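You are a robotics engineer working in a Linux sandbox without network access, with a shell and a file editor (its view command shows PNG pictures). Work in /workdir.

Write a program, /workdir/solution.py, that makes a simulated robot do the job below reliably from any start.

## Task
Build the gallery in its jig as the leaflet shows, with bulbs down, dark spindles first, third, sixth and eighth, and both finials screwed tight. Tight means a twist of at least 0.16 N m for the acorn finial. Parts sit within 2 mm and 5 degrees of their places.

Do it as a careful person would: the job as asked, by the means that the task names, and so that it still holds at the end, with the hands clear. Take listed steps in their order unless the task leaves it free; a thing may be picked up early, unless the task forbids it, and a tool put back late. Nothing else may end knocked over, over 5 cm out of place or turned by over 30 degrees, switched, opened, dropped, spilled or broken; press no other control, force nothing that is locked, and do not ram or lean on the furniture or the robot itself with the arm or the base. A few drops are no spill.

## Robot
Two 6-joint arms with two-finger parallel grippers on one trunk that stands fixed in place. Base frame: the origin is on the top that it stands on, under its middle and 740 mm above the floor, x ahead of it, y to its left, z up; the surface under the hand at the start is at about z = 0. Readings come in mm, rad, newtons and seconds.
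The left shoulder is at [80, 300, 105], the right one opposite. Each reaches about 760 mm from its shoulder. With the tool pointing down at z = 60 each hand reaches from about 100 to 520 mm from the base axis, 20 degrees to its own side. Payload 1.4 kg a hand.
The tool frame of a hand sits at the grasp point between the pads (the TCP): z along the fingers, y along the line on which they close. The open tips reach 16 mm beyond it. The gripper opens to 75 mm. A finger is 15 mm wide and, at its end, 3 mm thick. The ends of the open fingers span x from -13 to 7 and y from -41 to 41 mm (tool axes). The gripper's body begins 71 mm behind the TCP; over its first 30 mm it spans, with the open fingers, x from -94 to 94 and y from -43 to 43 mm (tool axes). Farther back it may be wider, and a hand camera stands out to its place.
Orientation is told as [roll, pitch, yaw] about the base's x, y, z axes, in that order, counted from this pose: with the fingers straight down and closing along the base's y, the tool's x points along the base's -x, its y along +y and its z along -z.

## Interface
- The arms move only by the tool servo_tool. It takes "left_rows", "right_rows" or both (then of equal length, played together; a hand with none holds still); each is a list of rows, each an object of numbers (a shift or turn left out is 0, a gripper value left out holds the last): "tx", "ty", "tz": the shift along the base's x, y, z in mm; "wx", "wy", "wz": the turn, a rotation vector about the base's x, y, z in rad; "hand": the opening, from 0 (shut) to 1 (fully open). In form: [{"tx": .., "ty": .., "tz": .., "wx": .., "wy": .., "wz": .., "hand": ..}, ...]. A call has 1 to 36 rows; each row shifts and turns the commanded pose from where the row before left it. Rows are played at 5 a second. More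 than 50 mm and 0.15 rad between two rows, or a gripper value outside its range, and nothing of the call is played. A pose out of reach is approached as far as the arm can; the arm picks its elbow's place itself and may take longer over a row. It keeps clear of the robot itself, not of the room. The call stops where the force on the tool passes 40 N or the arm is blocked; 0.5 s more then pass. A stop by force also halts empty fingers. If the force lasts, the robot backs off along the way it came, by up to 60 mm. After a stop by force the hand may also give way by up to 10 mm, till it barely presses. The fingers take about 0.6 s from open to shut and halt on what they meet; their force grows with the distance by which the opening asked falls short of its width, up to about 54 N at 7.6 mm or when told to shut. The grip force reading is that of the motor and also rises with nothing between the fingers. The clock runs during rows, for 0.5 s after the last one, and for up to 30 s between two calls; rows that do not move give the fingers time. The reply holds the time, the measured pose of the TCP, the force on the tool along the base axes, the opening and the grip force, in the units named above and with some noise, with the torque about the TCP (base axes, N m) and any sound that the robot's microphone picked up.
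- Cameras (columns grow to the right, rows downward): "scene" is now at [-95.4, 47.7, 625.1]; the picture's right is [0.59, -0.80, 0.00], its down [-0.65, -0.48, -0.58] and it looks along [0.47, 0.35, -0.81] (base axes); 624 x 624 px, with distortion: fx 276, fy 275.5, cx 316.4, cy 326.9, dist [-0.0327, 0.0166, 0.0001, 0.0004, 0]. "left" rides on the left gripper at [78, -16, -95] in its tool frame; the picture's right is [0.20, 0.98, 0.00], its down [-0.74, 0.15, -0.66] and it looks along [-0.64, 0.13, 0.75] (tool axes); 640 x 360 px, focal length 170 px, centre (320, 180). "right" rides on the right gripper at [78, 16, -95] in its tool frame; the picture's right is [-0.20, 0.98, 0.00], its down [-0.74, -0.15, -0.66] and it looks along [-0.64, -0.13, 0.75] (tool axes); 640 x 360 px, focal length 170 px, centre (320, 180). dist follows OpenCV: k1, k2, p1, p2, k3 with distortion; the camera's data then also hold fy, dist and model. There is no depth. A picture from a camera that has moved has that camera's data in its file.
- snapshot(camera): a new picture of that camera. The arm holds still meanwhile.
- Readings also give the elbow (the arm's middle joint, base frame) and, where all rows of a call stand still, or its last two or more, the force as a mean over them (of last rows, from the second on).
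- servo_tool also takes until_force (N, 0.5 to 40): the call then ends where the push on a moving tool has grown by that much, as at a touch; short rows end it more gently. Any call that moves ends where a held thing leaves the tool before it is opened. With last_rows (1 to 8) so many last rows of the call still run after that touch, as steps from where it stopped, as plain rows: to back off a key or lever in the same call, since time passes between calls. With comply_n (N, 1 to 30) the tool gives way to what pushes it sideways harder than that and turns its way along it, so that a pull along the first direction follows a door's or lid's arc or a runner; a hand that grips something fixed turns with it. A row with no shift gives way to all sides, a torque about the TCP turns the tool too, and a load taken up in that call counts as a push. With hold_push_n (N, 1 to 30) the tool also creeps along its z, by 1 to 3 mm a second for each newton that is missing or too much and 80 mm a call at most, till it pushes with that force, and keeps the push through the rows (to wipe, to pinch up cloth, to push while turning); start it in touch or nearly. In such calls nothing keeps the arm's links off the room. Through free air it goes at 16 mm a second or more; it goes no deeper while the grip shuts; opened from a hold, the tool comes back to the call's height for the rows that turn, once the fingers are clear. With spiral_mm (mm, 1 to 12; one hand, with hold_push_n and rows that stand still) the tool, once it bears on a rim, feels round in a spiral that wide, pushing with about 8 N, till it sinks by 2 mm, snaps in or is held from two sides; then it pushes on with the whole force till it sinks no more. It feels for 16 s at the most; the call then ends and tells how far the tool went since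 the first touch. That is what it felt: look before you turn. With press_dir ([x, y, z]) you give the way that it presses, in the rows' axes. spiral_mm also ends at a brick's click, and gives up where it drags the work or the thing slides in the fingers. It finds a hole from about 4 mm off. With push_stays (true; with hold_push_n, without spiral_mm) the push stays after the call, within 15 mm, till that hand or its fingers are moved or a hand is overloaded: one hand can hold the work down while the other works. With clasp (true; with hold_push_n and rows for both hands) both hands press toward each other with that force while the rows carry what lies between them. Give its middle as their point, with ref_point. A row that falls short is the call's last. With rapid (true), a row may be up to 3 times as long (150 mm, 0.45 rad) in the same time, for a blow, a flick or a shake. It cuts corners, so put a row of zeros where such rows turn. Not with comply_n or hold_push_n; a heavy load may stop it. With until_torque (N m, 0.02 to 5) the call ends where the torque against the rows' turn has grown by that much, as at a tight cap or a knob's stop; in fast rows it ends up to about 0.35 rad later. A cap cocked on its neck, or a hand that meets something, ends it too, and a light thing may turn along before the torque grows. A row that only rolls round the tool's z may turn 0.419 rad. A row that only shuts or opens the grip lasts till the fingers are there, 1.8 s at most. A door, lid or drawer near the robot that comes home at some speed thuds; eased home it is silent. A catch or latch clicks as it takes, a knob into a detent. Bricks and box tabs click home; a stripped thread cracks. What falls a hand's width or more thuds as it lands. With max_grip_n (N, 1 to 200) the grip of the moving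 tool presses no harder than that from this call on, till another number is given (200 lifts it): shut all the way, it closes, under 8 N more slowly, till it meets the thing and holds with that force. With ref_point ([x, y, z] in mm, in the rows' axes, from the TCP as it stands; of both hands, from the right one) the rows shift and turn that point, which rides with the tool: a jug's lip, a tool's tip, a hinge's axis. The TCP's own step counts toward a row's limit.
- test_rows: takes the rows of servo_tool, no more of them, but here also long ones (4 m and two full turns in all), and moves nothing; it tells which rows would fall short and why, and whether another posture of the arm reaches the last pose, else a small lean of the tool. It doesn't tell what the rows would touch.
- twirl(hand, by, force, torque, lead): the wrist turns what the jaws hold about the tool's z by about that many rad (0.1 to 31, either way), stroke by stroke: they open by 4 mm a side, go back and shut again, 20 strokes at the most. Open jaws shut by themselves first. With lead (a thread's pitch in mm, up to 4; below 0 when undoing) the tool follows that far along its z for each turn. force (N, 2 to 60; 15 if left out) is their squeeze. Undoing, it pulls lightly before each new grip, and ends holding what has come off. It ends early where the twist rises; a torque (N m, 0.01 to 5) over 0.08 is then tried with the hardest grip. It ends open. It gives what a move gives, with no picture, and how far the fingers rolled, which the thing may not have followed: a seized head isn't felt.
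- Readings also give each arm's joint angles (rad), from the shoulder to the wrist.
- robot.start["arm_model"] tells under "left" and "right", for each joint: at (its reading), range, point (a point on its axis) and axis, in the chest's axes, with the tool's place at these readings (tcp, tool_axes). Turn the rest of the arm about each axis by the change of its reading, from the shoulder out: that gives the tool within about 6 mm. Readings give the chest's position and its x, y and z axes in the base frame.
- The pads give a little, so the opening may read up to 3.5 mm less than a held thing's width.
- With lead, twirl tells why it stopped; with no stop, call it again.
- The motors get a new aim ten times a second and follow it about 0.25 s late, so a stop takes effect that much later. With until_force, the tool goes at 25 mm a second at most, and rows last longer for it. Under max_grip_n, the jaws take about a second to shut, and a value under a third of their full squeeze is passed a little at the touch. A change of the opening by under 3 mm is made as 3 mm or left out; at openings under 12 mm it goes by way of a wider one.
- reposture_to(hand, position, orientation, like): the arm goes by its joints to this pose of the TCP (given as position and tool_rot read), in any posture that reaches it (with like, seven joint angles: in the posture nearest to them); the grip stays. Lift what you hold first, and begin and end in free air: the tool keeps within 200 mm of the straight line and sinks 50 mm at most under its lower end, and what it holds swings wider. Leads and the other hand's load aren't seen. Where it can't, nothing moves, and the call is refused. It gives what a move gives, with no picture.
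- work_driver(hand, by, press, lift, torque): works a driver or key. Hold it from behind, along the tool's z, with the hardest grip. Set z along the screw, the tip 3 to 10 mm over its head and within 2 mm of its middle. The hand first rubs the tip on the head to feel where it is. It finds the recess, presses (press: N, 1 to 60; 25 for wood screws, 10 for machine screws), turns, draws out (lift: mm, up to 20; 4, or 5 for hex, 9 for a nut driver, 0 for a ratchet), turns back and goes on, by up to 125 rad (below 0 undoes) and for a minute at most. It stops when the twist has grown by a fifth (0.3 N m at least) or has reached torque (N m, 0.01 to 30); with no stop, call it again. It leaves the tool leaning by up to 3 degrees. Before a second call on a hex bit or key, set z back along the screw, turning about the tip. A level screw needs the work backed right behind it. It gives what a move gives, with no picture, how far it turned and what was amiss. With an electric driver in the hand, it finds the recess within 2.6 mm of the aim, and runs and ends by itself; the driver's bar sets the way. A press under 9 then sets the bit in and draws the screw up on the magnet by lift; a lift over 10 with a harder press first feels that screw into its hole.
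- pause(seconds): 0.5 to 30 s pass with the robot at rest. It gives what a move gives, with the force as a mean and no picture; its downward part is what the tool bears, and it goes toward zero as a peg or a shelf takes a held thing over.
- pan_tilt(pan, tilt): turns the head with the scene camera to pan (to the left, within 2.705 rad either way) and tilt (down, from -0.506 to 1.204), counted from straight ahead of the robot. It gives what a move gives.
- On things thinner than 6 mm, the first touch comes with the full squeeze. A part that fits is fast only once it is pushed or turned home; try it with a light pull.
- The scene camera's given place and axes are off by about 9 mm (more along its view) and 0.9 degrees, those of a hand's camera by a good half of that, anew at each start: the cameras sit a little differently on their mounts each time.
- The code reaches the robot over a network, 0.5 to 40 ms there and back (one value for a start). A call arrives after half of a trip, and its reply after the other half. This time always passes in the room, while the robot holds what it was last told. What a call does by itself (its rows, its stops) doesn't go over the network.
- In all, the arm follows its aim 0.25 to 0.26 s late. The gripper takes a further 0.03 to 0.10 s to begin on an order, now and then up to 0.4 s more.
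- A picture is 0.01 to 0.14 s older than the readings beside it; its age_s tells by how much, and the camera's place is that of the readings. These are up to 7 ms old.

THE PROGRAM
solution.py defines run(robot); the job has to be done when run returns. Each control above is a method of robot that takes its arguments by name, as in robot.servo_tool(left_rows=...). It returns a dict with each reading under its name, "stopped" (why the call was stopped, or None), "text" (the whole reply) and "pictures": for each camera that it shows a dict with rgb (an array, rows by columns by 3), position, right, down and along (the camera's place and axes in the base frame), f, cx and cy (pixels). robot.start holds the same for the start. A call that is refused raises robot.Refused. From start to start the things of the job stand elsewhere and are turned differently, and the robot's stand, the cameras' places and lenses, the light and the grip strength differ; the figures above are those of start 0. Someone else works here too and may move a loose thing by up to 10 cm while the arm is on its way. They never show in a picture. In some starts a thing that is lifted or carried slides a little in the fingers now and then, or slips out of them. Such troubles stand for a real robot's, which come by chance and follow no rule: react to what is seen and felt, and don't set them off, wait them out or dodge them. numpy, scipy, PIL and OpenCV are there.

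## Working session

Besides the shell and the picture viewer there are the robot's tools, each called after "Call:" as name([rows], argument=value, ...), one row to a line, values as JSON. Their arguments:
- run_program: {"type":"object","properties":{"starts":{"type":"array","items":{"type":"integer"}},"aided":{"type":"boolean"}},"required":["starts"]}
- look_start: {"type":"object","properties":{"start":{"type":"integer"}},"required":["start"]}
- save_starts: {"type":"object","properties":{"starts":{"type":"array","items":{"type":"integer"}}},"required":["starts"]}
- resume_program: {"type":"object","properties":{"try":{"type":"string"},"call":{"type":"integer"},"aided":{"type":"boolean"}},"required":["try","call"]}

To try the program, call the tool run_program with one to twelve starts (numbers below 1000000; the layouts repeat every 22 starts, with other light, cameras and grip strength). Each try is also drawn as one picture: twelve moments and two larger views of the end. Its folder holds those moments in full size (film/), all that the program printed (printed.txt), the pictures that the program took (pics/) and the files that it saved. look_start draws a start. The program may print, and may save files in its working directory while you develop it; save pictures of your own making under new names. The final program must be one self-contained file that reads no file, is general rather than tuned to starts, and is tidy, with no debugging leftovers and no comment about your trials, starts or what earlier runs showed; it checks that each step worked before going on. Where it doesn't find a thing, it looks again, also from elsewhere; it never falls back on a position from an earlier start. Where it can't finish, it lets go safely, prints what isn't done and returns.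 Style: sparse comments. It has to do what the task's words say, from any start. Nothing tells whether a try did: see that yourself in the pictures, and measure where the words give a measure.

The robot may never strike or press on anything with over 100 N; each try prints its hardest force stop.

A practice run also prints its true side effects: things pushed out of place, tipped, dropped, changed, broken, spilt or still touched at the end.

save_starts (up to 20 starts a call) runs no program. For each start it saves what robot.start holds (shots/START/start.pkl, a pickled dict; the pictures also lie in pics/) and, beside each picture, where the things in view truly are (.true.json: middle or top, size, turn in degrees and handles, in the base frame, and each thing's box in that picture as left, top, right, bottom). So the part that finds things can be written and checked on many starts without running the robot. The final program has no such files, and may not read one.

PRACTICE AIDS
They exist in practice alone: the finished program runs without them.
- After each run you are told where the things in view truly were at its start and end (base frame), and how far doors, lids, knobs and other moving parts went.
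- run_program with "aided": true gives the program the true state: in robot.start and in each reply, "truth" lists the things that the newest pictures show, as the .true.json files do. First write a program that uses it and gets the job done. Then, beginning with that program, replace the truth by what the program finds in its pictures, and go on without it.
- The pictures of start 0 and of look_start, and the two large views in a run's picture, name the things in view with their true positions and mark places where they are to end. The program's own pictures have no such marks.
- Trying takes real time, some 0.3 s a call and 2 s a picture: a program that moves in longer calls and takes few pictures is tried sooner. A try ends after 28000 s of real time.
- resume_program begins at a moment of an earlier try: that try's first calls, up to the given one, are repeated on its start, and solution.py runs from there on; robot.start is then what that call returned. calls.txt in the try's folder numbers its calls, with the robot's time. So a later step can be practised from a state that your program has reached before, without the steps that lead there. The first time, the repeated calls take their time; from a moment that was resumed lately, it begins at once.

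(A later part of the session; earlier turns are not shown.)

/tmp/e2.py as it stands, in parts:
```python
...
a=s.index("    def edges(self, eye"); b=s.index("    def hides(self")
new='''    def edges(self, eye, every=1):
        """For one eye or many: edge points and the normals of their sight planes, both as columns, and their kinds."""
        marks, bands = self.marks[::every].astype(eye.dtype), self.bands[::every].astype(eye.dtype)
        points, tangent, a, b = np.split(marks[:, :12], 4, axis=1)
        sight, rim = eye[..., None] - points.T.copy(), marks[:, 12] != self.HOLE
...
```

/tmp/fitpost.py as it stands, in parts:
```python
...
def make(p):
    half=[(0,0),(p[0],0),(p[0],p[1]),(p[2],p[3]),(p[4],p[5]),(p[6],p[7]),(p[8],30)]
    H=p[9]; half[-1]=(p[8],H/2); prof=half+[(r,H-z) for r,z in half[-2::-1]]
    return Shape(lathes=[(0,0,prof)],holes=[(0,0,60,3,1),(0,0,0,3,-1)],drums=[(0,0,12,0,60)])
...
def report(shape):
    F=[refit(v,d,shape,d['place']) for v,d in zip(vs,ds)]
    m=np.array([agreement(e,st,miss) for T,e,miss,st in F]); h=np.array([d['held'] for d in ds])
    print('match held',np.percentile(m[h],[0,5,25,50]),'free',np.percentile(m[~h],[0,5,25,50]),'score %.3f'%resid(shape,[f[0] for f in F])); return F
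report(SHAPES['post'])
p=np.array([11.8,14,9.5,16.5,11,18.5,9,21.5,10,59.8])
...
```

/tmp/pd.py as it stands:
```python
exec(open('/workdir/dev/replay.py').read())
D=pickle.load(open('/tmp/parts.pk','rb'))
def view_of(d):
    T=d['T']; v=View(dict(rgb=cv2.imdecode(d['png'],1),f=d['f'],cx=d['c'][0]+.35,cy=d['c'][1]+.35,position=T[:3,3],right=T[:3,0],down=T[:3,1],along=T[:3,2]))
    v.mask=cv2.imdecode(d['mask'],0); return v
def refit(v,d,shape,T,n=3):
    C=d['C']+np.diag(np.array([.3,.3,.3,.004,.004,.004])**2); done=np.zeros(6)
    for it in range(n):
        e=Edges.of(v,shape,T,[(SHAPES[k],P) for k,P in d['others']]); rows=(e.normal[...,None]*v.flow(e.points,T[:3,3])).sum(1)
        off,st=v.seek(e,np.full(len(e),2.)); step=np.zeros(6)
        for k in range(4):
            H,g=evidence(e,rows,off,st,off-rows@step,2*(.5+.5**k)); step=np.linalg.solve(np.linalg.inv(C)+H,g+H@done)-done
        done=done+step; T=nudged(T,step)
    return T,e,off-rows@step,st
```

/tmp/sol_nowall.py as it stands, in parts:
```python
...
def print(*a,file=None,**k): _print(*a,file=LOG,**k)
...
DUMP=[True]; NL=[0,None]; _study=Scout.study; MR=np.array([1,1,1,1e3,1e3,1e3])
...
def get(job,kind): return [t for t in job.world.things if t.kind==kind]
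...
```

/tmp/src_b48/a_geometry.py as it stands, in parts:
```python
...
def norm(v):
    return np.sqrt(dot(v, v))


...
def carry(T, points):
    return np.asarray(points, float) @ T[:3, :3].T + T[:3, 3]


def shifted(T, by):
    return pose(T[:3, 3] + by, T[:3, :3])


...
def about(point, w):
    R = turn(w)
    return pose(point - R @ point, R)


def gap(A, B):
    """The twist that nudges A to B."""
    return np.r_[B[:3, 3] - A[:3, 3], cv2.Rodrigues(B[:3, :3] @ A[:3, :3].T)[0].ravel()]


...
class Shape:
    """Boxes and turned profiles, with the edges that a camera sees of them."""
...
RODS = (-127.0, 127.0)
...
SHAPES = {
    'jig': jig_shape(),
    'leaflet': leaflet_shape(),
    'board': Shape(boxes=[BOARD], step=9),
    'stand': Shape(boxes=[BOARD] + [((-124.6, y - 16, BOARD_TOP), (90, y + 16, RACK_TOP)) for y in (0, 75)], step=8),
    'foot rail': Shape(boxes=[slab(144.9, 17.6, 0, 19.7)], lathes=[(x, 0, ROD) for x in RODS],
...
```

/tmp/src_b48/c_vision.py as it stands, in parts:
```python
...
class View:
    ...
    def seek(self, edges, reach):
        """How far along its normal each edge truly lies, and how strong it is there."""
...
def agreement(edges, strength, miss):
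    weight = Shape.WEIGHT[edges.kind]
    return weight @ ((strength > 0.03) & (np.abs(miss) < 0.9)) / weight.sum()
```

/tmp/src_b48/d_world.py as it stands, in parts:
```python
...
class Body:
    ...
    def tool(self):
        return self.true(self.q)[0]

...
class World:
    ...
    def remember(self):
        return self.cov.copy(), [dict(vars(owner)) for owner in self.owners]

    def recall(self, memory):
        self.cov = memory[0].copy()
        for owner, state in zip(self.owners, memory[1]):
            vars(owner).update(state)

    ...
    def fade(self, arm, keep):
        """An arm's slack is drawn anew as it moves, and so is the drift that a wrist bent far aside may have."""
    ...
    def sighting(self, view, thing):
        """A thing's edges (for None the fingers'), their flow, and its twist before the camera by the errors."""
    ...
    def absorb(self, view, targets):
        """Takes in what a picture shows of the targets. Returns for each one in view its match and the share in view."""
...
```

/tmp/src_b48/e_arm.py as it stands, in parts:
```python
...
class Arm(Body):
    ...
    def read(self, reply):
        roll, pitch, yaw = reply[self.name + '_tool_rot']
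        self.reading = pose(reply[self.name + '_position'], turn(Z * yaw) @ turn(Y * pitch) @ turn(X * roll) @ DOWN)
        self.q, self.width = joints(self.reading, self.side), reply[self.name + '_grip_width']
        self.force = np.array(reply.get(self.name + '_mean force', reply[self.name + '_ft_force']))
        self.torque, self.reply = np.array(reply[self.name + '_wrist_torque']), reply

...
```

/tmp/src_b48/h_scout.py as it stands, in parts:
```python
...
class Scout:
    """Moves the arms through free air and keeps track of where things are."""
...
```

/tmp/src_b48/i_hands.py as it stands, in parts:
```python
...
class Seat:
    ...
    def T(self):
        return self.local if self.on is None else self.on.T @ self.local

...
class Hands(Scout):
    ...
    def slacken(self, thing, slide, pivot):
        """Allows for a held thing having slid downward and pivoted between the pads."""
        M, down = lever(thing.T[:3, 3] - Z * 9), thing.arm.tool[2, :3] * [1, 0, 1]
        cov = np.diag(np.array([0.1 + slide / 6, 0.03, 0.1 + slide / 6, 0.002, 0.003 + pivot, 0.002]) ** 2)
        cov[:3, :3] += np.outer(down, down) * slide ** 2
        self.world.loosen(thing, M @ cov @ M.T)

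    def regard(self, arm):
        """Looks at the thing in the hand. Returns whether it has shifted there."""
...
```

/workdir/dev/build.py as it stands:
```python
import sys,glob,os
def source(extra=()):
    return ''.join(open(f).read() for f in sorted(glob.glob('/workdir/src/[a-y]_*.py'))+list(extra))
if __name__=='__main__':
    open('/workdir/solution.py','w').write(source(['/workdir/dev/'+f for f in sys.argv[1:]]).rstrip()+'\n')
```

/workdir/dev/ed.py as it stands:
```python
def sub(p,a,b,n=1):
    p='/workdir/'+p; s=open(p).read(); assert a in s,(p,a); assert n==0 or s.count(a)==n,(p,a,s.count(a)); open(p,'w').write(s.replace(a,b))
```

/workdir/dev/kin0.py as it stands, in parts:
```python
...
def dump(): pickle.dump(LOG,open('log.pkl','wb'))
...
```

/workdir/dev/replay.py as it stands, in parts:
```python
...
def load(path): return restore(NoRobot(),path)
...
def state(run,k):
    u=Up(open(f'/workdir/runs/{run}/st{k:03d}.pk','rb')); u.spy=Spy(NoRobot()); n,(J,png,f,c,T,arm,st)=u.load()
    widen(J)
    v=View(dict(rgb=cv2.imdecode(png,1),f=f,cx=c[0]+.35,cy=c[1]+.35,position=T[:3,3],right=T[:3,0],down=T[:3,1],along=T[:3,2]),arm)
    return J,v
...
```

```bash
cd /workdir && cat >> /tmp/fitpost.py <<'E'
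E
python - <<'E'
s=open('/tmp/fitpost.py').read().split("report(SHAPES['post'])")[0]
s+='''
for p in ([11.8,13.5,10.6,16,10.7,18.7,9.45,22.2,10.1,59.9],[11.8,13.5,11.2,16,10.6,18.7,9.45,22.2,10.1,59.9],[11.8,13.5,10.9,16,10.6,18.7,9.45,22.2,10.1,59.9],[11.8,13.7,9.5,16.3,10.8,18.5,9.45,22,10.1,59.9]):
    print(p,end=' '); report(make(np.array(p)))
'''
exec(s)
E
grep -n "POST\b" src/*.py; python - <<'E'
import re,glob,numpy as np
for f in sorted(glob.glob('/workdir/runs/0[34]*_start*/log.txt')):
    if f.split('/')[-2][:3] in ('046','047','044','043'): continue
    for l in open(f):
        m=re.match(r'  (look|also) (\d+) .*\*(\w\w)(\d+).*\[([^\]]*)\]$',l.rstrip())
        if m:
            g=np.array(m[5].split(),float)
            if np.linalg.norm(g[:3])>3.3 and int(m[4])>72: print(f.split('/')[-2],m[1],m[2],m[3],m[4],g)
E
```

```text
[11.8, 13.5, 10.6, 16, 10.7, 18.7, 9.45, 22.2, 10.1, 59.9] match held [0.58 0.79 0.86 0.91] free [0.62 0.76 0.89 0.95] score 0.764
[11.8, 13.5, 11.2, 16, 10.6, 18.7, 9.45, 22.2, 10.1, 59.9] match held [0.63 0.78 0.86 0.91] free [0.64 0.8  0.89 0.95] score 0.765
[11.8, 13.5, 10.9, 16, 10.6, 18.7, 9.45, 22.2, 10.1, 59.9] match held [0.59 0.75 0.86 0.9 ] free [0.62 0.77 0.89 0.95] score 0.767
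[11.8, 13.7, 9.5, 16.3, 10.8, 18.5, 9.45, 22, 10.1, 59.9] match held [0.63 0.78 0.86 0.9 ] free [0.64 0.76 0.87 0.94] score 0.756
src/a_geometry.py:233:POST = [(0, 0), (11.7, 0), (11.7, 12.4), (9.3, 15), (9.7, 30), (9.3, 45), (11.7, 47.6), (11.7, 59.8), (0, 59.8)]
src/a_geometry.py:244:    'post': Shape(lathes=[(0, 0, POST)], holes=[(0, 0, POST_HIGH, 3, 1), (0, 0, 0, 3, -1)], drums=[(0, 0, 12, 0, 60)]),
src/f_planner.py:134:SYMMETRIES = {**TURNS, 'post': np.vstack([TURNS['post'], pose(Z * POST[-1][1], DOWN) @ TURNS['post']])}
030_start44 also 26 sp 78 [ -4.4  -0.3   5.7  -5.3 -78.1   1.1]
030_start44 also 27 sp 74 [  -5.5    0.     3.3   -1.2 -101.6   -0.4]
030_start45 also 69 po 83 [ 4.5 -0.3 -0.5 -2.3  2.7 -4.1]
030_start45 also 69 po 85 [ 3.1  0.1  2.8 -3.2 20.1 -5.2]
030_start45 also 69 po 85 [ 5.2 -0.1  0.7 -4.8 26.3 -7.8]
030_start61 look 49 sp 90 [ 2.6 -0.1 -2.3  1.1 52.6 -0.8]
030_start61 look 50 sp 90 [ 2.6 -0.1 -2.6  0.7 54.5 -1.4]
033_start53 also 26 sp 86 [ 0.1 -0.  -4.4  1.9 11.2 -0.3]
033_start53 also 29 sp 76 [-0.2 -0.   3.5 -0.4  8.6  0.3]
033_start53 also 30 sp 82 [-0.4 -0.1  3.6  0.8  8.   0.6]
034_start64 also 102 fi 90 [ 3.2 -0.1  3.9  2.3 -0.9  2.7]
036_start105 look 31 sp 94 [ 3.1  0.  -2.8 -1.4 58.3  1.7]
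036_start107 also 66 po 76 [ 0.6 -0.4 -4.7 -1.3  3.6  0.8]
037_start110 also 82 to 80 [ 0.  -0.1  7.4 -1.  -1.1 -3. ]
037_start110 also 82 to 78 [ 0.5 -0.   3.4 -2.6 52.5 -1.2]
037_start115 also 21 sp 76 [  -4.7    0.2    7.3   -0.9 -106.2    0.5]
037_start116 also 21 sp 75 [ -3.8   0.1   6.8  -4.4 -79.8   1.3]
037_start117 also 32 sp 74 [  -9.3    0.3    1.9   -7.5 -161.7    1.3]
037_start117 also 33 sp 79 [-0.9 -0.3  4.7  2.3 -4.5 -0.6]
037_start117 also 33 sp 75 [ -3.5  -0.    0.4  -0.6 -56.5  -0.2]
037_start117 also 112 fi 100 [ 3.5 -0.   2.5 -0.8  3.8 -0.6]
039_start120 also 23 sp 77 [ -3.8   0.2   6.3  -3.2 -81.4   0.7]
039_start200 look 48 sp 91 [ 2.6 -0.2 -2.1  2.4 51.4 -2.2]
039_start205 also 21 sp 84 [ -4.   -0.    5.4  -0.6 -75.    0.7]
039_start205 also 26 sp 78 [ -2.5  -0.2   3.1  -4.2 -33.    0.7]
039_start205 also 31 sp 84 [ -3.    0.3   4.6 -10.6 -72.    2. ]
039_start218 also 120 fi 75 [-3.900e+00  1.000e-01 -2.600e+00 -2.100e+00 -5.126e+02  4.000e+00]
045_start400 also 60 sp 96 [-7.600e+00  2.000e-01  3.500e+00  4.000e-01 -1.189e+02 -1.000e-01]
045_start403 also 26 sp 81 [-8.200e+00 -1.000e-01  5.900e+00 -6.000e+00 -1.488e+02  9.000e-01]
045_start403 also 32 sp 78 [ -1.5   0.1   4.4  -4.1 -24.3   0.3]
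045_start403 also 36 sp 79 [ -2.4  -0.4   3.   -8.9 -22.5   1.4]
045_start403 also 71 po 83 [ -1.1  -0.2  -3.2   1.7 -50.7   0.7]
045_start408 look 31 sp 95 [ 2.7  0.2 -2.2 -2.3 54.7  0.2]
045_start409 also 79 to 77 [-0.5  0.1 -3.3  2.3 15.8  3.2]
```

```bash
cd /workdir && python - <<'E'
exec(open('dev/ed.py').read())
sub('src/a_geometry.py',"POST = [(0, 0), (11.7, 0), (11.7, 12.4), (9.3, 15), (9.7, 30), (9.3, 45), (11.7, 47.6), (11.7, 59.8), (0, 59.8)]",
"""POST = [(0, 0), (11.8, 0), (11.8, 13.5), (10.6, 18.7), (9.45, 22.2), (10.1, 29.95), (9.45, 37.7), (10.6, 41.2), (11.8, 46.4),
        (11.8, 59.9), (0, 59.9)]""")
E
cat > dev/slide.py <<'E'
exec(open('/workdir/dev/replay.py').read())
import re
DUMP[0]=False; Scout.study=_study
if len(sys.argv)>3: exec(open(sys.argv[3]).read())
H=json.load(open('/tmp/held.json')); kinds=sys.argv[1].split(','); N=int(sys.argv[2])
def err(t,T): 
    p=np.outer(RODS if 'rail' in t.kind else (0,),X); return norm(carry(t.T,p)-carry(T,p)).max()
for kind in kinds:
    cases=[(r,s) for r,s,l in H if s[0][1]==kind and len(s)>1 and r[:3] in('036','037','039','045','049')]
    rng=np.random.default_rng(1); cases=[cases[i] for i in rng.permutation(len(cases))[:N]]; out=[]
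    for run,s in cases:
        J,v=state(run,s[0][0]); J2,v2=state(run,s[1][0]); a=v.arm; v2.arm=a; w=J.world; t=a.held
        if norm(gap(J2.active.reading,a.reading)[:3])>30: continue
        keep=[x for x in w.things if x is t or x.kind in('jig','foot rail','stand') or norm(x.middle-t.middle)<70]
        for x in w.things:
            if x not in keep: x.T=None
        mem=w.remember(); T0=t.T.copy()
        def go(slide,piv):
            w.recall(mem); t.T=about(np.array([0,0,9.]),Y*piv)@shifted(T0,a.tool[2,:3]*[1,0,1]*slide); sh=[]
            for u in (v,v2):
                a.q,a.sense,a.width=u.state; w.fade(a,.95); a.snapshot=lambda:u; sh.append(J.regard(a)); del a.snapshot
            return sh
        sh=go(0,0); ref=t.T.copy(); row=[err(t,T0),t.match,sum(sh)]
        for slide,piv in ((2.5,0),(5,0),(8,0),(5,rng.choice([-.08,.08])),(1,rng.choice([-.15,.15]))):
            sh=go(slide,piv if 'rail' not in t.kind else piv/4); row+=[err(t,ref),t.match]
        out.append(row)
        if max(row[3::2])>2 or row[0]>3 or row[2]: print(run,s[0][0],np.array(row),flush=True)
    o=np.array(out); print('==',kind,len(o),'plain: moved>3',(o[:,0]>3).sum(),'shifted',(o[:,2]>0).sum(),'match',np.percentile(o[:,1],[0,10,50]))
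    print('   wrong>1.5',(o[:,3::2]>1.5).sum(0),'>3',(o[:,3::2]>3).sum(0),'>3 and match>.55',((o[:,3::2]>3)&(o[:,4::2]>.55)).sum(0),'>3 and match>.7',((o[:,3::2]>3)&(o[:,4::2]>.7)).sum(0),flush=True)
E
export OPENBLAS_NUM_THREADS=1 OMP_NUM_THREADS=1; (time python dev/slide.py po 70 > /tmp/s_po.txt) 2>&1 | grep real & python dev/slide.py sp,fi 35 > /tmp/s_sp.txt; wait; tail -40 /tmp/s_po.txt; tail -40 /tmp/s_sp.txt
```

```text
real	3m46.171s
049_start499 88 [0.6  0.83 0.   1.1  0.88 3.7  0.79 0.15 0.86 5.88 0.77 1.24 0.87]
037_start118 62 [0.52 0.94 0.   1.36 0.94 0.05 0.92 0.11 0.9  6.72 0.77 0.23 0.9 ]
039_start216 78 [0.47 0.89 0.   1.31 0.86 0.31 0.87 0.25 0.89 7.1  0.82 0.23 0.87]
039_start200 68 [0.95 0.92 0.   1.75 0.89 0.43 0.95 0.64 0.95 3.57 0.92 0.83 0.92]
045_start406 78 [1.06 0.86 0.   0.9  0.88 2.96 0.77 0.24 0.86 0.35 0.86 0.22 0.86]
036_start107 66 [0.74 0.78 0.   1.41 0.82 4.04 0.73 3.5  0.75 5.9  0.81 7.58 0.68]
037_start114 97 [1.74 0.9  0.   1.02 0.9  0.96 0.9  0.91 0.88 6.58 0.73 0.22 0.9 ]
039_start120 69 [0.7  0.82 0.   1.01 0.8  4.26 0.75 0.1  0.8  1.05 0.82 7.45 0.73]
045_start400 66 [0.   0.58 0.   2.5  0.58 5.   0.58 8.   0.58 6.43 0.51 8.23 0.58]
037_start121 62 [0.47 0.97 0.   1.97 0.87 0.26 0.96 0.26 0.97 0.48 0.97 7.13 0.78]
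039_start208 61 [0.59 0.73 0.   0.5  0.73 0.06 0.73 0.09 0.73 6.11 0.72 7.84 0.71]
036_start101 81 [0.84 0.9  0.   1.4  0.88 0.32 0.91 0.24 0.9  6.82 0.8  0.34 0.89]
039_start214 72 [0.91 0.85 0.   1.43 0.81 2.78 0.79 1.09 0.84 0.52 0.86 0.39 0.86]
039_start202 67 [0.58 0.89 0.   1.4  0.9  0.27 0.89 0.23 0.89 6.86 0.74 0.28 0.91]
045_start403 67 [0.88 0.96 0.   2.09 0.96 4.18 0.94 6.71 0.9  3.77 0.96 0.47 0.95]
036_start109 69 [2.63 0.98 1.   0.1  0.98 0.68 1.   0.08 1.   5.09 0.97 5.91 0.89]
037_start116 66 [0.4  0.78 0.   1.04 0.76 0.24 0.78 0.28 0.78 5.31 0.81 0.24 0.79]
037_start113 61 [1.34 0.95 0.   0.67 0.97 0.65 0.97 0.67 0.97 4.31 0.83 0.23 0.97]
037_start117 72 [0.42 0.98 0.   1.94 1.   3.95 0.93 6.54 0.92 4.59 0.82 0.3  0.99]
037_start113 66 [1.44 0.9  0.   1.58 0.91 6.16 0.74 1.48 0.9  6.74 0.75 0.28 0.86]
036_start104 69 [0.74 0.87 0.   0.82 0.87 0.33 0.87 0.37 0.87 5.83 0.73 0.23 0.87]
045_start402 70 [0.44 0.78 0.   1.07 0.81 0.22 0.79 0.27 0.79 6.34 0.8  0.26 0.8 ]
045_start401 99 [1.13 0.88 0.   1.29 0.9  5.78 0.76 0.34 0.89 1.04 0.9  0.17 0.9 ]
037_start112 69 [1.66 0.91 0.   1.73 0.92 0.81 0.91 0.65 0.91 0.96 0.91 2.29 0.89]
039_start204 61 [1.41 0.93 0.   1.42 0.94 2.91 0.91 0.89 0.95 2.   0.91 0.24 0.93]
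045_start401 105 [0.62 0.81 0.   0.81 0.84 0.53 0.98 0.51 0.98 5.47 0.83 7.2  0.78]
039_start204 67 [0.41 0.86 0.   1.11 0.86 0.15 0.86 0.11 0.86 6.1  0.76 0.24 0.86]
045_start407 69 [0.79 0.93 0.   0.87 0.92 0.04 0.92 0.03 0.92 6.27 0.79 0.09 0.9 ]
039_start200 63 [0.98 0.94 0.   0.57 0.96 3.45 0.92 0.04 0.94 1.64 0.91 0.08 0.96]
036_start102 62 [2.13 0.9  0.   1.15 0.95 2.57 0.95 0.8  0.93 2.21 0.96 0.14 0.9 ]
037_start115 67 [0.28 0.78 0.   1.21 0.76 0.27 0.78 0.29 0.78 4.73 0.7  7.48 0.63]
036_start100 72 [0.53 0.82 0.   1.31 0.87 0.1  0.86 0.06 0.84 6.85 0.69 0.2  0.86]
045_start404 64 [0.9  0.87 0.   1.23 0.9  0.23 0.87 0.19 0.87 6.58 0.67 0.2  0.86]
036_start105 66 [0.79 0.98 0.   0.74 0.98 0.18 0.98 0.22 0.98 2.38 0.94 0.04 0.98]
037_start114 92 [0.36 0.62 0.   0.5  0.62 4.79 0.65 7.79 0.65 6.36 0.65 7.99 0.63]
045_start408 66 [0.79 0.91 0.   0.77 0.92 4.56 0.79 0.15 0.89 6.4  0.89 0.07 0.89]
045_start410 72 [0.14 0.94 0.   0.69 0.92 0.01 0.96 0.02 0.96 3.43 0.91 0.1  0.96]
== po 70 plain: moved>3 0 shifted 1 match [0.58 0.81 0.91]
   wrong>1.5 [ 8 16  5 33 10] >3 [ 0 11  5 27  9] >3 and match>.55 [ 0 11  5 26  9] >3 and match>.7 [ 0  9  3 23  5]
037_start116 56 [0.61 0.85 0.   0.94 0.83 3.26 0.78 0.36 0.84 0.81 0.83 0.24 0.82]
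037_start110 56 [0.88 0.88 0.   1.12 0.88 4.42 0.8  0.24 0.88 7.09 0.74 0.15 0.88]
036_start101 27 [0.39 0.73 0.   1.89 0.73 0.14 0.75 0.35 0.75 4.92 0.78 1.32 0.76]
045_start410 40 [0.09 0.93 0.   1.47 0.93 4.05 0.85 0.22 0.93 0.02 0.93 0.22 0.93]
039_start202 52 [0.59 0.89 0.   1.64 0.88 4.01 0.86 0.2  0.89 0.3  0.9  0.13 0.89]
036_start107 36 [0.13 0.89 0.   1.9  0.87 4.67 0.81 0.49 0.88 0.18 0.88 0.32 0.88]
037_start119 42 [0.5  0.91 0.   2.   0.89 3.98 0.93 7.23 0.84 6.64 0.79 0.16 0.91]
045_start405 31 [1.27 0.87 0.   1.81 0.81 4.31 0.76 0.95 0.87 0.31 0.89 0.22 0.89]
036_start102 31 [0.52 0.95 0.   1.42 0.95 0.69 0.95 0.8  0.95 2.29 0.91 0.32 0.95]
039_start208 41 [0.46 0.92 0.   1.48 0.91 0.1  0.92 0.22 0.92 5.57 0.88 0.17 0.92]
039_start205 41 [0.27 0.9  0.   1.88 0.89 3.76 0.86 1.07 0.89 4.11 0.79 0.27 0.88]
039_start216 37 [0.84 0.95 0.   1.87 0.91 4.88 0.87 0.76 0.95 3.57 0.86 0.2  0.95]
039_start216 42 [0.38 0.9  0.   1.89 0.89 4.61 0.82 0.9  0.89 3.67 0.88 0.19 0.9 ]
037_start116 21 [0.79 0.76 0.   2.79 0.7  6.19 0.76 1.54 0.85 3.69 0.74 0.22 0.79]
037_start114 57 [0.94 0.95 0.   1.43 0.93 4.54 0.89 0.1  0.95 6.97 0.86 0.23 0.93]
037_start117 62 [0.49 0.91 0.   1.46 0.92 4.29 0.85 0.2  0.93 7.4  0.78 0.14 0.93]
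049_start499 39 [1.26 0.69 0.   2.25 0.67 4.33 0.67 0.48 0.67 4.3  0.67 0.32 0.69]
037_start118 42 [0.3  0.95 0.   1.48 0.93 4.45 0.88 0.07 0.95 0.37 0.95 0.18 0.93]
045_start400 49 [0.83 0.92 0.   2.56 0.85 0.22 0.9  0.06 0.9  0.17 0.9  0.23 0.94]
045_start409 41 [0.34 0.91 0.   1.5  0.9  0.14 0.89 0.1  0.91 5.3  0.82 0.09 0.9 ]
037_start113 56 [1.18 0.94 0.   1.08 0.9  2.08 0.9  0.72 0.92 1.99 0.9  0.11 0.94]
037_start110 36 [0.69 0.89 0.   1.92 0.88 4.63 0.89 0.56 0.89 3.82 0.91 0.14 0.89]
== sp 35 plain: moved>3 0 shifted 0 match [0.67 0.78 0.89]
   wrong>1.5 [22 24  3 21  0] >3 [ 0 22  2 17  0] >3 and match>.55 [ 0 22  2 17  0] >3 and match>.7 [ 0 20  2 16  0]
039_start218 104 [0.59 0.38 0.   2.43 0.5  1.47 0.61 8.12 0.51 4.08 0.58 4.46 0.78]
039_start216 93 [1.58 1.   0.   1.   1.   2.02 1.   0.8  1.   1.45 0.98 2.2  0.9 ]
036_start106 115 [0.9  1.   0.   1.13 0.95 0.28 1.   0.36 1.   0.75 0.88 2.21 0.91]
036_start103 82 [3.19 0.98 0.   1.34 0.98 2.57 1.   2.16 0.98 2.39 0.86 0.47 0.98]
036_start107 79 [0.67 0.98 0.   1.38 1.   0.27 0.98 0.35 1.   0.71 0.91 2.05 0.87]
049_start499 101 [0.44 0.98 0.   1.33 1.   0.04 0.98 0.04 0.98 0.62 0.97 2.03 0.87]
037_start117 112 [4.32 1.   1.   0.02 1.   0.04 1.   0.07 1.   0.28 1.   0.38 1.  ]
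036_start102 147 [2.27 0.92 0.   1.39 1.   2.59 1.   1.94 1.   3.06 0.96 2.   0.89]
036_start107 100 [0.34 1.   0.   1.   1.   0.49 1.   0.55 1.   0.76 0.91 2.2  0.82]
036_start106 133 [0.9  1.   0.   0.97 0.94 0.64 0.94 0.67 0.94 2.02 0.94 1.45 0.84]
045_start409 86 [0.84 1.   0.   1.05 1.   0.19 1.   0.22 1.   0.97 1.   2.16 0.86]
037_start119 85 [1.97 1.   0.   1.43 1.   2.86 1.   1.29 1.   3.33 0.98 2.17 0.88]
039_start218 85 [1.1  1.   0.   1.17 1.   0.12 1.   0.23 1.   2.52 0.9  1.46 0.88]
049_start499 125 [1.07 0.92 0.   1.1  0.92 1.11 0.92 1.19 0.92 2.16 0.92 0.7  0.9 ]
== fi 35 plain: moved>3 2 shifted 1 match [0.38 0.84 0.98]
   wrong>1.5 [ 1  4  3  7 16] >3 [0 0 1 3 1] >3 and match>.55 [0 0 0 3 1] >3 and match>.7 [0 0 0 2 1]
```

```bash
cd /workdir && cat > dev/slide2.py <<'E'
exec(open('/workdir/dev/replay.py').read())
DUMP[0]=False; Scout.study=_study
H=json.load(open('/tmp/held.json')); kinds=sys.argv[1].split(','); N=int(sys.argv[2])
def scores(w,v,t):
    e=w.sighting(v,t)[0]; off,st=v.seek(e,np.full(len(e),1.6)); wt=Shape.WEIGHT[e.kind]
    return [wt@(g*np.exp(-.5*(off/s)**2))/wt.sum() for g in (st>.03,st/(st+.05)) for s in (.35,.5,.7)]+[agreement(e,st,off)]
res=[]
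for kind in kinds:
    cases=[(r,s) for r,s,l in H if s[0][1]==kind and len(s)>1 and r[:3] in('036','037','039','045','049')]
    rng=np.random.default_rng(1); cases=[cases[i] for i in rng.permutation(len(cases))[:N]]
    for run,s in cases:
        J,v=state(run,s[0][0]); a=v.arm; w=J.world; t=a.held
        w.absorb(v,[x for x in w.things if x is not t]); mem=w.remember(); T0=t.T.copy(); P=np.outer(RODS if 'rail' in t.kind else (0,),X); k=.25 if 'rail' in t.kind else 1
        for slide,piv in ((0,0),(2.5,0),(5,0),(8,0),(5,rng.choice([-.08,.08])),(0,rng.choice([-.07,.07])),(1,rng.choice([-.15,.15]))):
            row=[]
            for hs,hp in ((0,0),(4,0),(0,.05),(0,.15),(5,.06),(8,.3)):
                w.recall(mem); t.T=about(np.array([0,0,9.]),Y*piv*k)@shifted(T0,a.tool[2,:3]*[1,0,1]*slide); J.slacken(t,hs,hp)
                m=w.absorb(v,[t]).get(t,(0,0))[0]; row.append((carry(t.T,P),m,scores(w,v,t)))
            res.append((kind,run,s[0][0],slide,piv,carry(T0,P),row))
pickle.dump(res,open('/tmp/sl_%s.pk'%kinds[0],'wb'))
E
cat > /tmp/sl_eval.py <<'E'
import pickle,glob,numpy as np,itertools
np.set_printoptions(precision=2,suppress=True,linewidth=200)
R=sum([pickle.load(open(f,'rb')) for f in glob.glob('/tmp/sl_??.pk')],[])
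kinds=sorted({r[0] for r in R}); data={}
for kind in kinds:
    rs=[r for r in R if r[0]==kind]; E=[];S=[]
    for i in range(0,len(rs),7):
        g=rs[i:i+7]; c=[(x[2][1],x[0]) for x in g[0][6][:3]]; ref=max(c,key=lambda x:x[0])[1] if max(x[0] for x in c)>c[0][0]+.03 else c[0][1]
        E.append([[np.linalg.norm(x[0]-ref,axis=1).max() for x in r[6]] for r in g]); S.append([[x[2] for x in r[6]] for r in g])
    data[kind]=np.array(E),np.array(S)
def ev(sc,h,show=False):
    tot=0
    for kind,(E,S) in data.items():
        pick=(S[...,sc]-np.array(h)).argmax(-1); e=np.take_along_axis(E,pick[...,None],-1)[...,0]
        tot+=(np.minimum(e,4)**2).mean(0)@np.array([12,1,2,1,1,1,.5])
        if show: print(kind,len(e),'>1',(e>1).sum(0),'>1.5',(e>1.5).sum(0),'>3',(e>3).sum(0),'oracle>1.5',(E.min(-1)>1.5).sum(0))
    return tot
for sc in range(7):
    best=min((ev(sc,(0,*h)),h) for h in itertools.product((0,.01,.02,.04),(.01,.02,.04,9),(.02,.04,.08,9),(.02,.04,.08,9),(.04,.08,.12,9))); print(sc,best)
    if sc in(1,4): ev(sc,(0,*best[1]),True)
E
export OPENBLAS_NUM_THREADS=1 OMP_NUM_THREADS=1; time (python dev/slide2.py po,to,fo 60 & python dev/slide2.py sp,fi 70; wait); python /tmp/sl_eval.py
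```

```text
Still running in the background as job /tmp/bash_jobs.1000/2cce0e314bf2 (pid 10641).
```

```bash
cd /workdir; J=/tmp/bash_jobs.1000/2cce0e314bf2; ls $J; cat $J/rc $J/stdout $J/stderr 2>/dev/null; ps aux | grep slide2 | grep -v grep; ls -la /tmp/sl_*.pk
```

```text
pid
rc
stderr
stdout
waiter
0
0 (np.float64(77.09016716645615), (0.02, 9, 9, 0.08, 9))
1 (np.float64(68.33926736767269), (0.01, 9, 9, 0.08, 9))
fi 70 >1 [ 2 12  4  3  5  5 17] >1.5 [ 0  1  1  2  1  0 11] >3 [0 0 0 0 1 0 0] oracle>1.5 [0 1 1 1 1 0 1]
fo 42 >1 [ 0 22  9  4  9  1 13] >1.5 [0 2 5 0 5 1 1] >3 [0 0 1 0 1 0 0] oracle>1.5 [0 0 0 0 0 0 0]
po 60 >1 [ 0 25 10  9 11 15 11] >1.5 [ 0  8  7  4  9 12  7] >3 [0 0 4 2 6 3 4] oracle>1.5 [0 1 3 4 5 2 1]
sp 70 >1 [ 2 26 12 12 25 32 11] >1.5 [ 1 24  9  8 19 26  8] >3 [ 1  0  5  4 11 15  5] oracle>1.5 [0 2 4 7 7 1 1]
to 44 >1 [ 1 14 16 21 25 22 34] >1.5 [ 0 13 14 19 23 19 28] >3 [ 0  9  8 14 18  9 22] oracle>1.5 [ 0 11 12 19 15  9 14]
2 (np.float64(63.174603468556356), (0, 9, 9, 0.04, 0.08))
3 (np.float64(81.07078044109286), (0.01, 9, 9, 0.08, 9))
4 (np.float64(68.18085028411836), (0.01, 9, 9, 0.04, 9))
fi 70 >1 [ 1 12  4  3  3  4 12] >1.5 [0 1 1 2 1 0 6] >3 [0 0 0 0 1 0 0] oracle>1.5 [0 1 1 1 1 0 1]
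fo 42 >1 [ 1 22  9  3  7  1 12] >1.5 [0 2 5 0 3 1 1] >3 [0 0 1 0 1 0 0] oracle>1.5 [0 0 0 0 0 0 0]
po 60 >1 [ 1 26 10  9 10 14 11] >1.5 [ 1  8  7  4  8 10  7] >3 [0 0 4 2 5 3 4] oracle>1.5 [0 1 3 4 5 2 1]
sp 70 >1 [ 4 29 14 12 15 19 11] >1.5 [ 3 27 10  8 10 16  8] >3 [ 2  0  5  4  6 10  5] oracle>1.5 [0 2 4 7 7 1 1]
to 44 >1 [ 1 16 16 21 24 20 33] >1.5 [ 0 15 14 19 22 16 27] >3 [ 0 11  8 14 17  8 21] oracle>1.5 [ 0 11 12 19 15  9 14]
5 (np.float64(68.11159186067277), (0.02, 0.04, 9, 0.02, 0.12))
6 (np.float64(81.71965244945446), (0, 0.04, 9, 0.02, 0.12))

real	11m36.083s
user	21m7.025s
sys	0m17.637s
-rw-r--r-- 1 agent agent 1454086 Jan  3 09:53 /tmp/sl_po.pk
-rw-r--r-- 1 agent agent 1297073 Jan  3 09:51 /tmp/sl_sp.pk
```

```bash
cd /workdir && cat > /tmp/sl_eval2.py <<'E'
exec(open('/workdir/dev/replay.py').read())
import itertools
R=sum([pickle.load(open(f,'rb')) for f in glob.glob('/tmp/sl_??.pk')],[])
kinds=sorted({r[0] for r in R}); data={}
if not os.path.exists('/tmp/downs.pk'):
    dn={}
    for r in R[::7]: J,v=state(r[1],r[2]); dn[r[1],r[2]]=v.arm.tool[2,:3]
    pickle.dump(dn,open('/tmp/downs.pk','wb'))
dn=pickle.load(open('/tmp/downs.pk','rb'))
for kind in kinds:
    rs=[r for r in R if r[0]==kind]; E=[];S=[];V=[];M=[]
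    for i in range(0,len(rs),7):
        g=rs[i:i+7]; c=[(x[2][1],x[0]) for x in g[0][6][:3]]; ref=max(c,key=lambda x:x[0])[1] if max(x[0] for x in c)>c[0][0]+.03 else c[0][1]; u=dn[g[0][1],g[0][2]]
        E.append([[norm(np.cross(x[0]-ref,u)).max() for x in r[6]] for r in g]); V.append([[abs((x[0]-ref)@u).max() for x in r[6]] for r in g]); S.append([[x[2] for x in r[6]] for r in g]); M.append([[x[1] for x in r[6]] for r in g])
    data[kind]=[np.array(x) for x in (E,V,S,M)]
def ev(choose,show=False):
    tot=0
    for kind,(E,V,S,M) in data.items():
        pick=choose(S,M); e,v=(np.take_along_axis(x,pick[...,None],-1)[...,0] for x in (E,V))
        tot+=(np.minimum(e,3)**2+.2*np.minimum(v,5)**2).mean(0)@np.array([25,1,2,1,1,1,.5])*(3 if kind in('sp','po') else 1)
        if show: print('  ',kind,len(e),'h>.7',(e>.7).sum(0),'h>1.5',(e>1.5).sum(0),'h>3',(e>3).sum(0),'v>2.5',(v>2.5).sum(0))
    return tot
def old(S,M):
    m=M-np.array([0,.13,9,.16,9,.2]); done=np.maximum.accumulate(m,-1)>=.75; m[...,1:][done[...,:-1]]=-9; return m.argmax(-1)
print('old',ev(old,True))
for sc in range(7):
    f=lambda h:(lambda S,M:(S[...,sc]-np.array((0,*h))).argmax(-1))
    best=min((ev(f(h)),h) for h in itertools.product((0,.01,.02,.04),(.02,.04,9),(.04,.08,9),(.02,.04,.06,9),(.06,.1,.14))); print(sc,best)
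    if sc in(2,4,5): ev(f(best[1]),True)
E
python /tmp/sl_eval2.py
```

```text
   fi 70 h>.7 [ 8 28  9  4 33 51 56] h>1.5 [ 1  0  2  0  3  3 32] h>3 [0 0 0 0 0 0 0] v>2.5 [0 0 1 0 4 0 0]
   fo 42 h>.7 [ 1  2 24 20 25  1  2] h>1.5 [0 0 3 9 1 0 0] h>3 [0 0 0 0 0 0 0] v>2.5 [ 0  0 18 17 19  0  0]
   po 60 h>.7 [ 2 36 18  9 31 45 16] h>1.5 [ 1  0  8  2 23 31  9] h>3 [ 0  0  0  0 17  9  9] v>2.5 [ 0  2  9  4 17  0  1]
   sp 70 h>.7 [ 3 62 47 15 54 55  6] h>1.5 [ 1  3 42 12 44 52  3] h>3 [ 0  0  1  5 29 26  2] v>2.5 [ 0  1 40 11 35  1  0]
   to 44 h>.7 [ 7  9 15  8 20 12 17] h>1.5 [2 3 4 0 5 4 6] h>3 [0 0 0 0 0 0 0] v>2.5 [ 7 25 18 16 25 11 27]
old 195.31756606670697
0 (np.float64(89.69550464114494), (0.02, 9, 0.08, 9, 0.14))
1 (np.float64(69.9764280598403), (0.01, 9, 0.08, 9, 0.14))
2 (np.float64(53.060869459915835), (0.01, 0.04, 9, 0.06, 0.1))
   fi 70 h>.7 [ 1 15  4  4 10 18 25] h>1.5 [0 0 0 0 1 0 4] h>3 [0 0 0 0 0 0 0] v>2.5 [0 0 0 0 0 0 0]
   fo 42 h>.7 [0 1 2 1 3 1 1] h>1.5 [0 0 1 0 1 0 0] h>3 [0 0 0 0 0 0 0] v>2.5 [0 0 1 0 2 0 0]
   po 60 h>.7 [ 0 25  9  8 20 13  8] h>1.5 [ 0  0  2  0 10  6  3] h>3 [0 0 1 0 3 3 2] v>2.5 [0 0 4 3 5 0 0]
   sp 70 h>.7 [ 0 32 10  8 25 20 10] h>1.5 [ 0  2  6  4 14 13  5] h>3 [0 0 0 0 5 6 2] v>2.5 [ 0  0  5  3 10  3  2]
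   to 44 h>.7 [ 1  4  6  6 11  8 16] h>1.5 [0 0 1 0 3 2 4] h>3 [0 0 0 0 1 0 0] v>2.5 [ 1  9 10 13 20  8 22]
3 (np.float64(90.52106957465756), (0.01, 9, 0.08, 9, 0.1))
4 (np.float64(68.95866697972374), (0.01, 0.04, 9, 0.06, 0.14))
   fi 70 h>.7 [ 2 14  4  4 12 20 27] h>1.5 [0 0 0 0 0 0 7] h>3 [0 0 0 0 0 0 0] v>2.5 [0 0 0 0 0 0 0]
   fo 42 h>.7 [0 1 2 1 4 1 1] h>1.5 [0 0 1 0 1 0 0] h>3 [0 0 0 0 0 0 0] v>2.5 [0 0 2 0 3 0 0]
   po 60 h>.7 [ 0 22 11  8 22 12  8] h>1.5 [ 0  0  5  0 14  6  4] h>3 [0 0 1 0 5 3 3] v>2.5 [0 0 6 3 9 0 0]
   sp 70 h>.7 [ 1 27 10  8 27 19 10] h>1.5 [ 1  2  5  4 15 14  6] h>3 [1 0 0 0 6 5 2] v>2.5 [ 1  0  5  3 10  3  2]
   to 44 h>.7 [ 0  4  6  6 11 10 16] h>1.5 [0 0 1 0 3 3 4] h>3 [0 0 0 0 1 0 0] v>2.5 [ 0 12  9 14 20  8 27]
5 (np.float64(57.122880370212094), (0, 0.02, 9, 0.04, 0.14))
   fi 70 h>.7 [ 2  7  4  4 12 19 27] h>1.5 [0 0 0 0 0 0 4] h>3 [0 0 0 0 0 0 0] v>2.5 [0 0 0 0 0 0 0]
   fo 42 h>.7 [0 1 2 1 2 1 1] h>1.5 [0 0 1 0 1 0 0] h>3 [0 0 0 0 0 0 0] v>2.5 [0 0 1 0 1 0 0]
   po 60 h>.7 [ 1 20  8  8 21  8  8] h>1.5 [ 0  1  2  0 10  3  3] h>3 [0 0 1 0 3 2 2] v>2.5 [0 0 3 3 5 0 0]
   sp 70 h>.7 [ 0 18  7  8 26 15  9] h>1.5 [ 0  1  4  4 15  9  4] h>3 [0 0 1 0 5 4 2] v>2.5 [ 0  0  4  3 10  3  1]
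   to 44 h>.7 [ 1  4  7  6 10 10 16] h>1.5 [0 0 1 0 2 2 4] h>3 [0 0 0 0 1 0 0] v>2.5 [ 2 11 11 15 21 10 25]
6 (np.float64(75.36869268032592), (0, 9, 0.04, 0.02, 0.14))
```

```bash
cd /workdir; ls; wc -l src/*.py; diff -r src /tmp/src_b48; ls runs 2>/dev/null | tail -5
```

```text
__pycache__
dev
ov001.jpg
ov002.jpg
ov003.jpg
ov004.jpg
ov005.jpg
ov006.jpg
ov007.jpg
pics
runs
shots
solution.py
src
start0
   250 src/a_geometry.py
   117 src/b_kinematics.py
   216 src/c_vision.py
   247 src/d_world.py
   128 src/e_arm.py
   173 src/f_planner.py
   169 src/g_search.py
   203 src/h_scout.py
   365 src/i_hands.py
   198 src/j_builder.py
    11 src/z_run.py
  2077 total
diff -r src/a_geometry.py /tmp/src_b48/a_geometry.py
233,234c233
< POST = [(0, 0), (11.8, 0), (11.8, 13.5), (10.6, 18.7), (9.45, 22.2), (10.1, 29.95), (9.45, 37.7), (10.6, 41.2), (11.8, 46.4),
<         (11.8, 59.9), (0, 59.9)]
---
> POST = [(0, 0), (11.7, 0), (11.7, 12.4), (9.3, 15), (9.7, 30), (9.3, 45), (11.7, 47.6), (11.7, 59.8), (0, 59.8)]
048_start506
048_start507
048_start508
048_start509
049_start499
```

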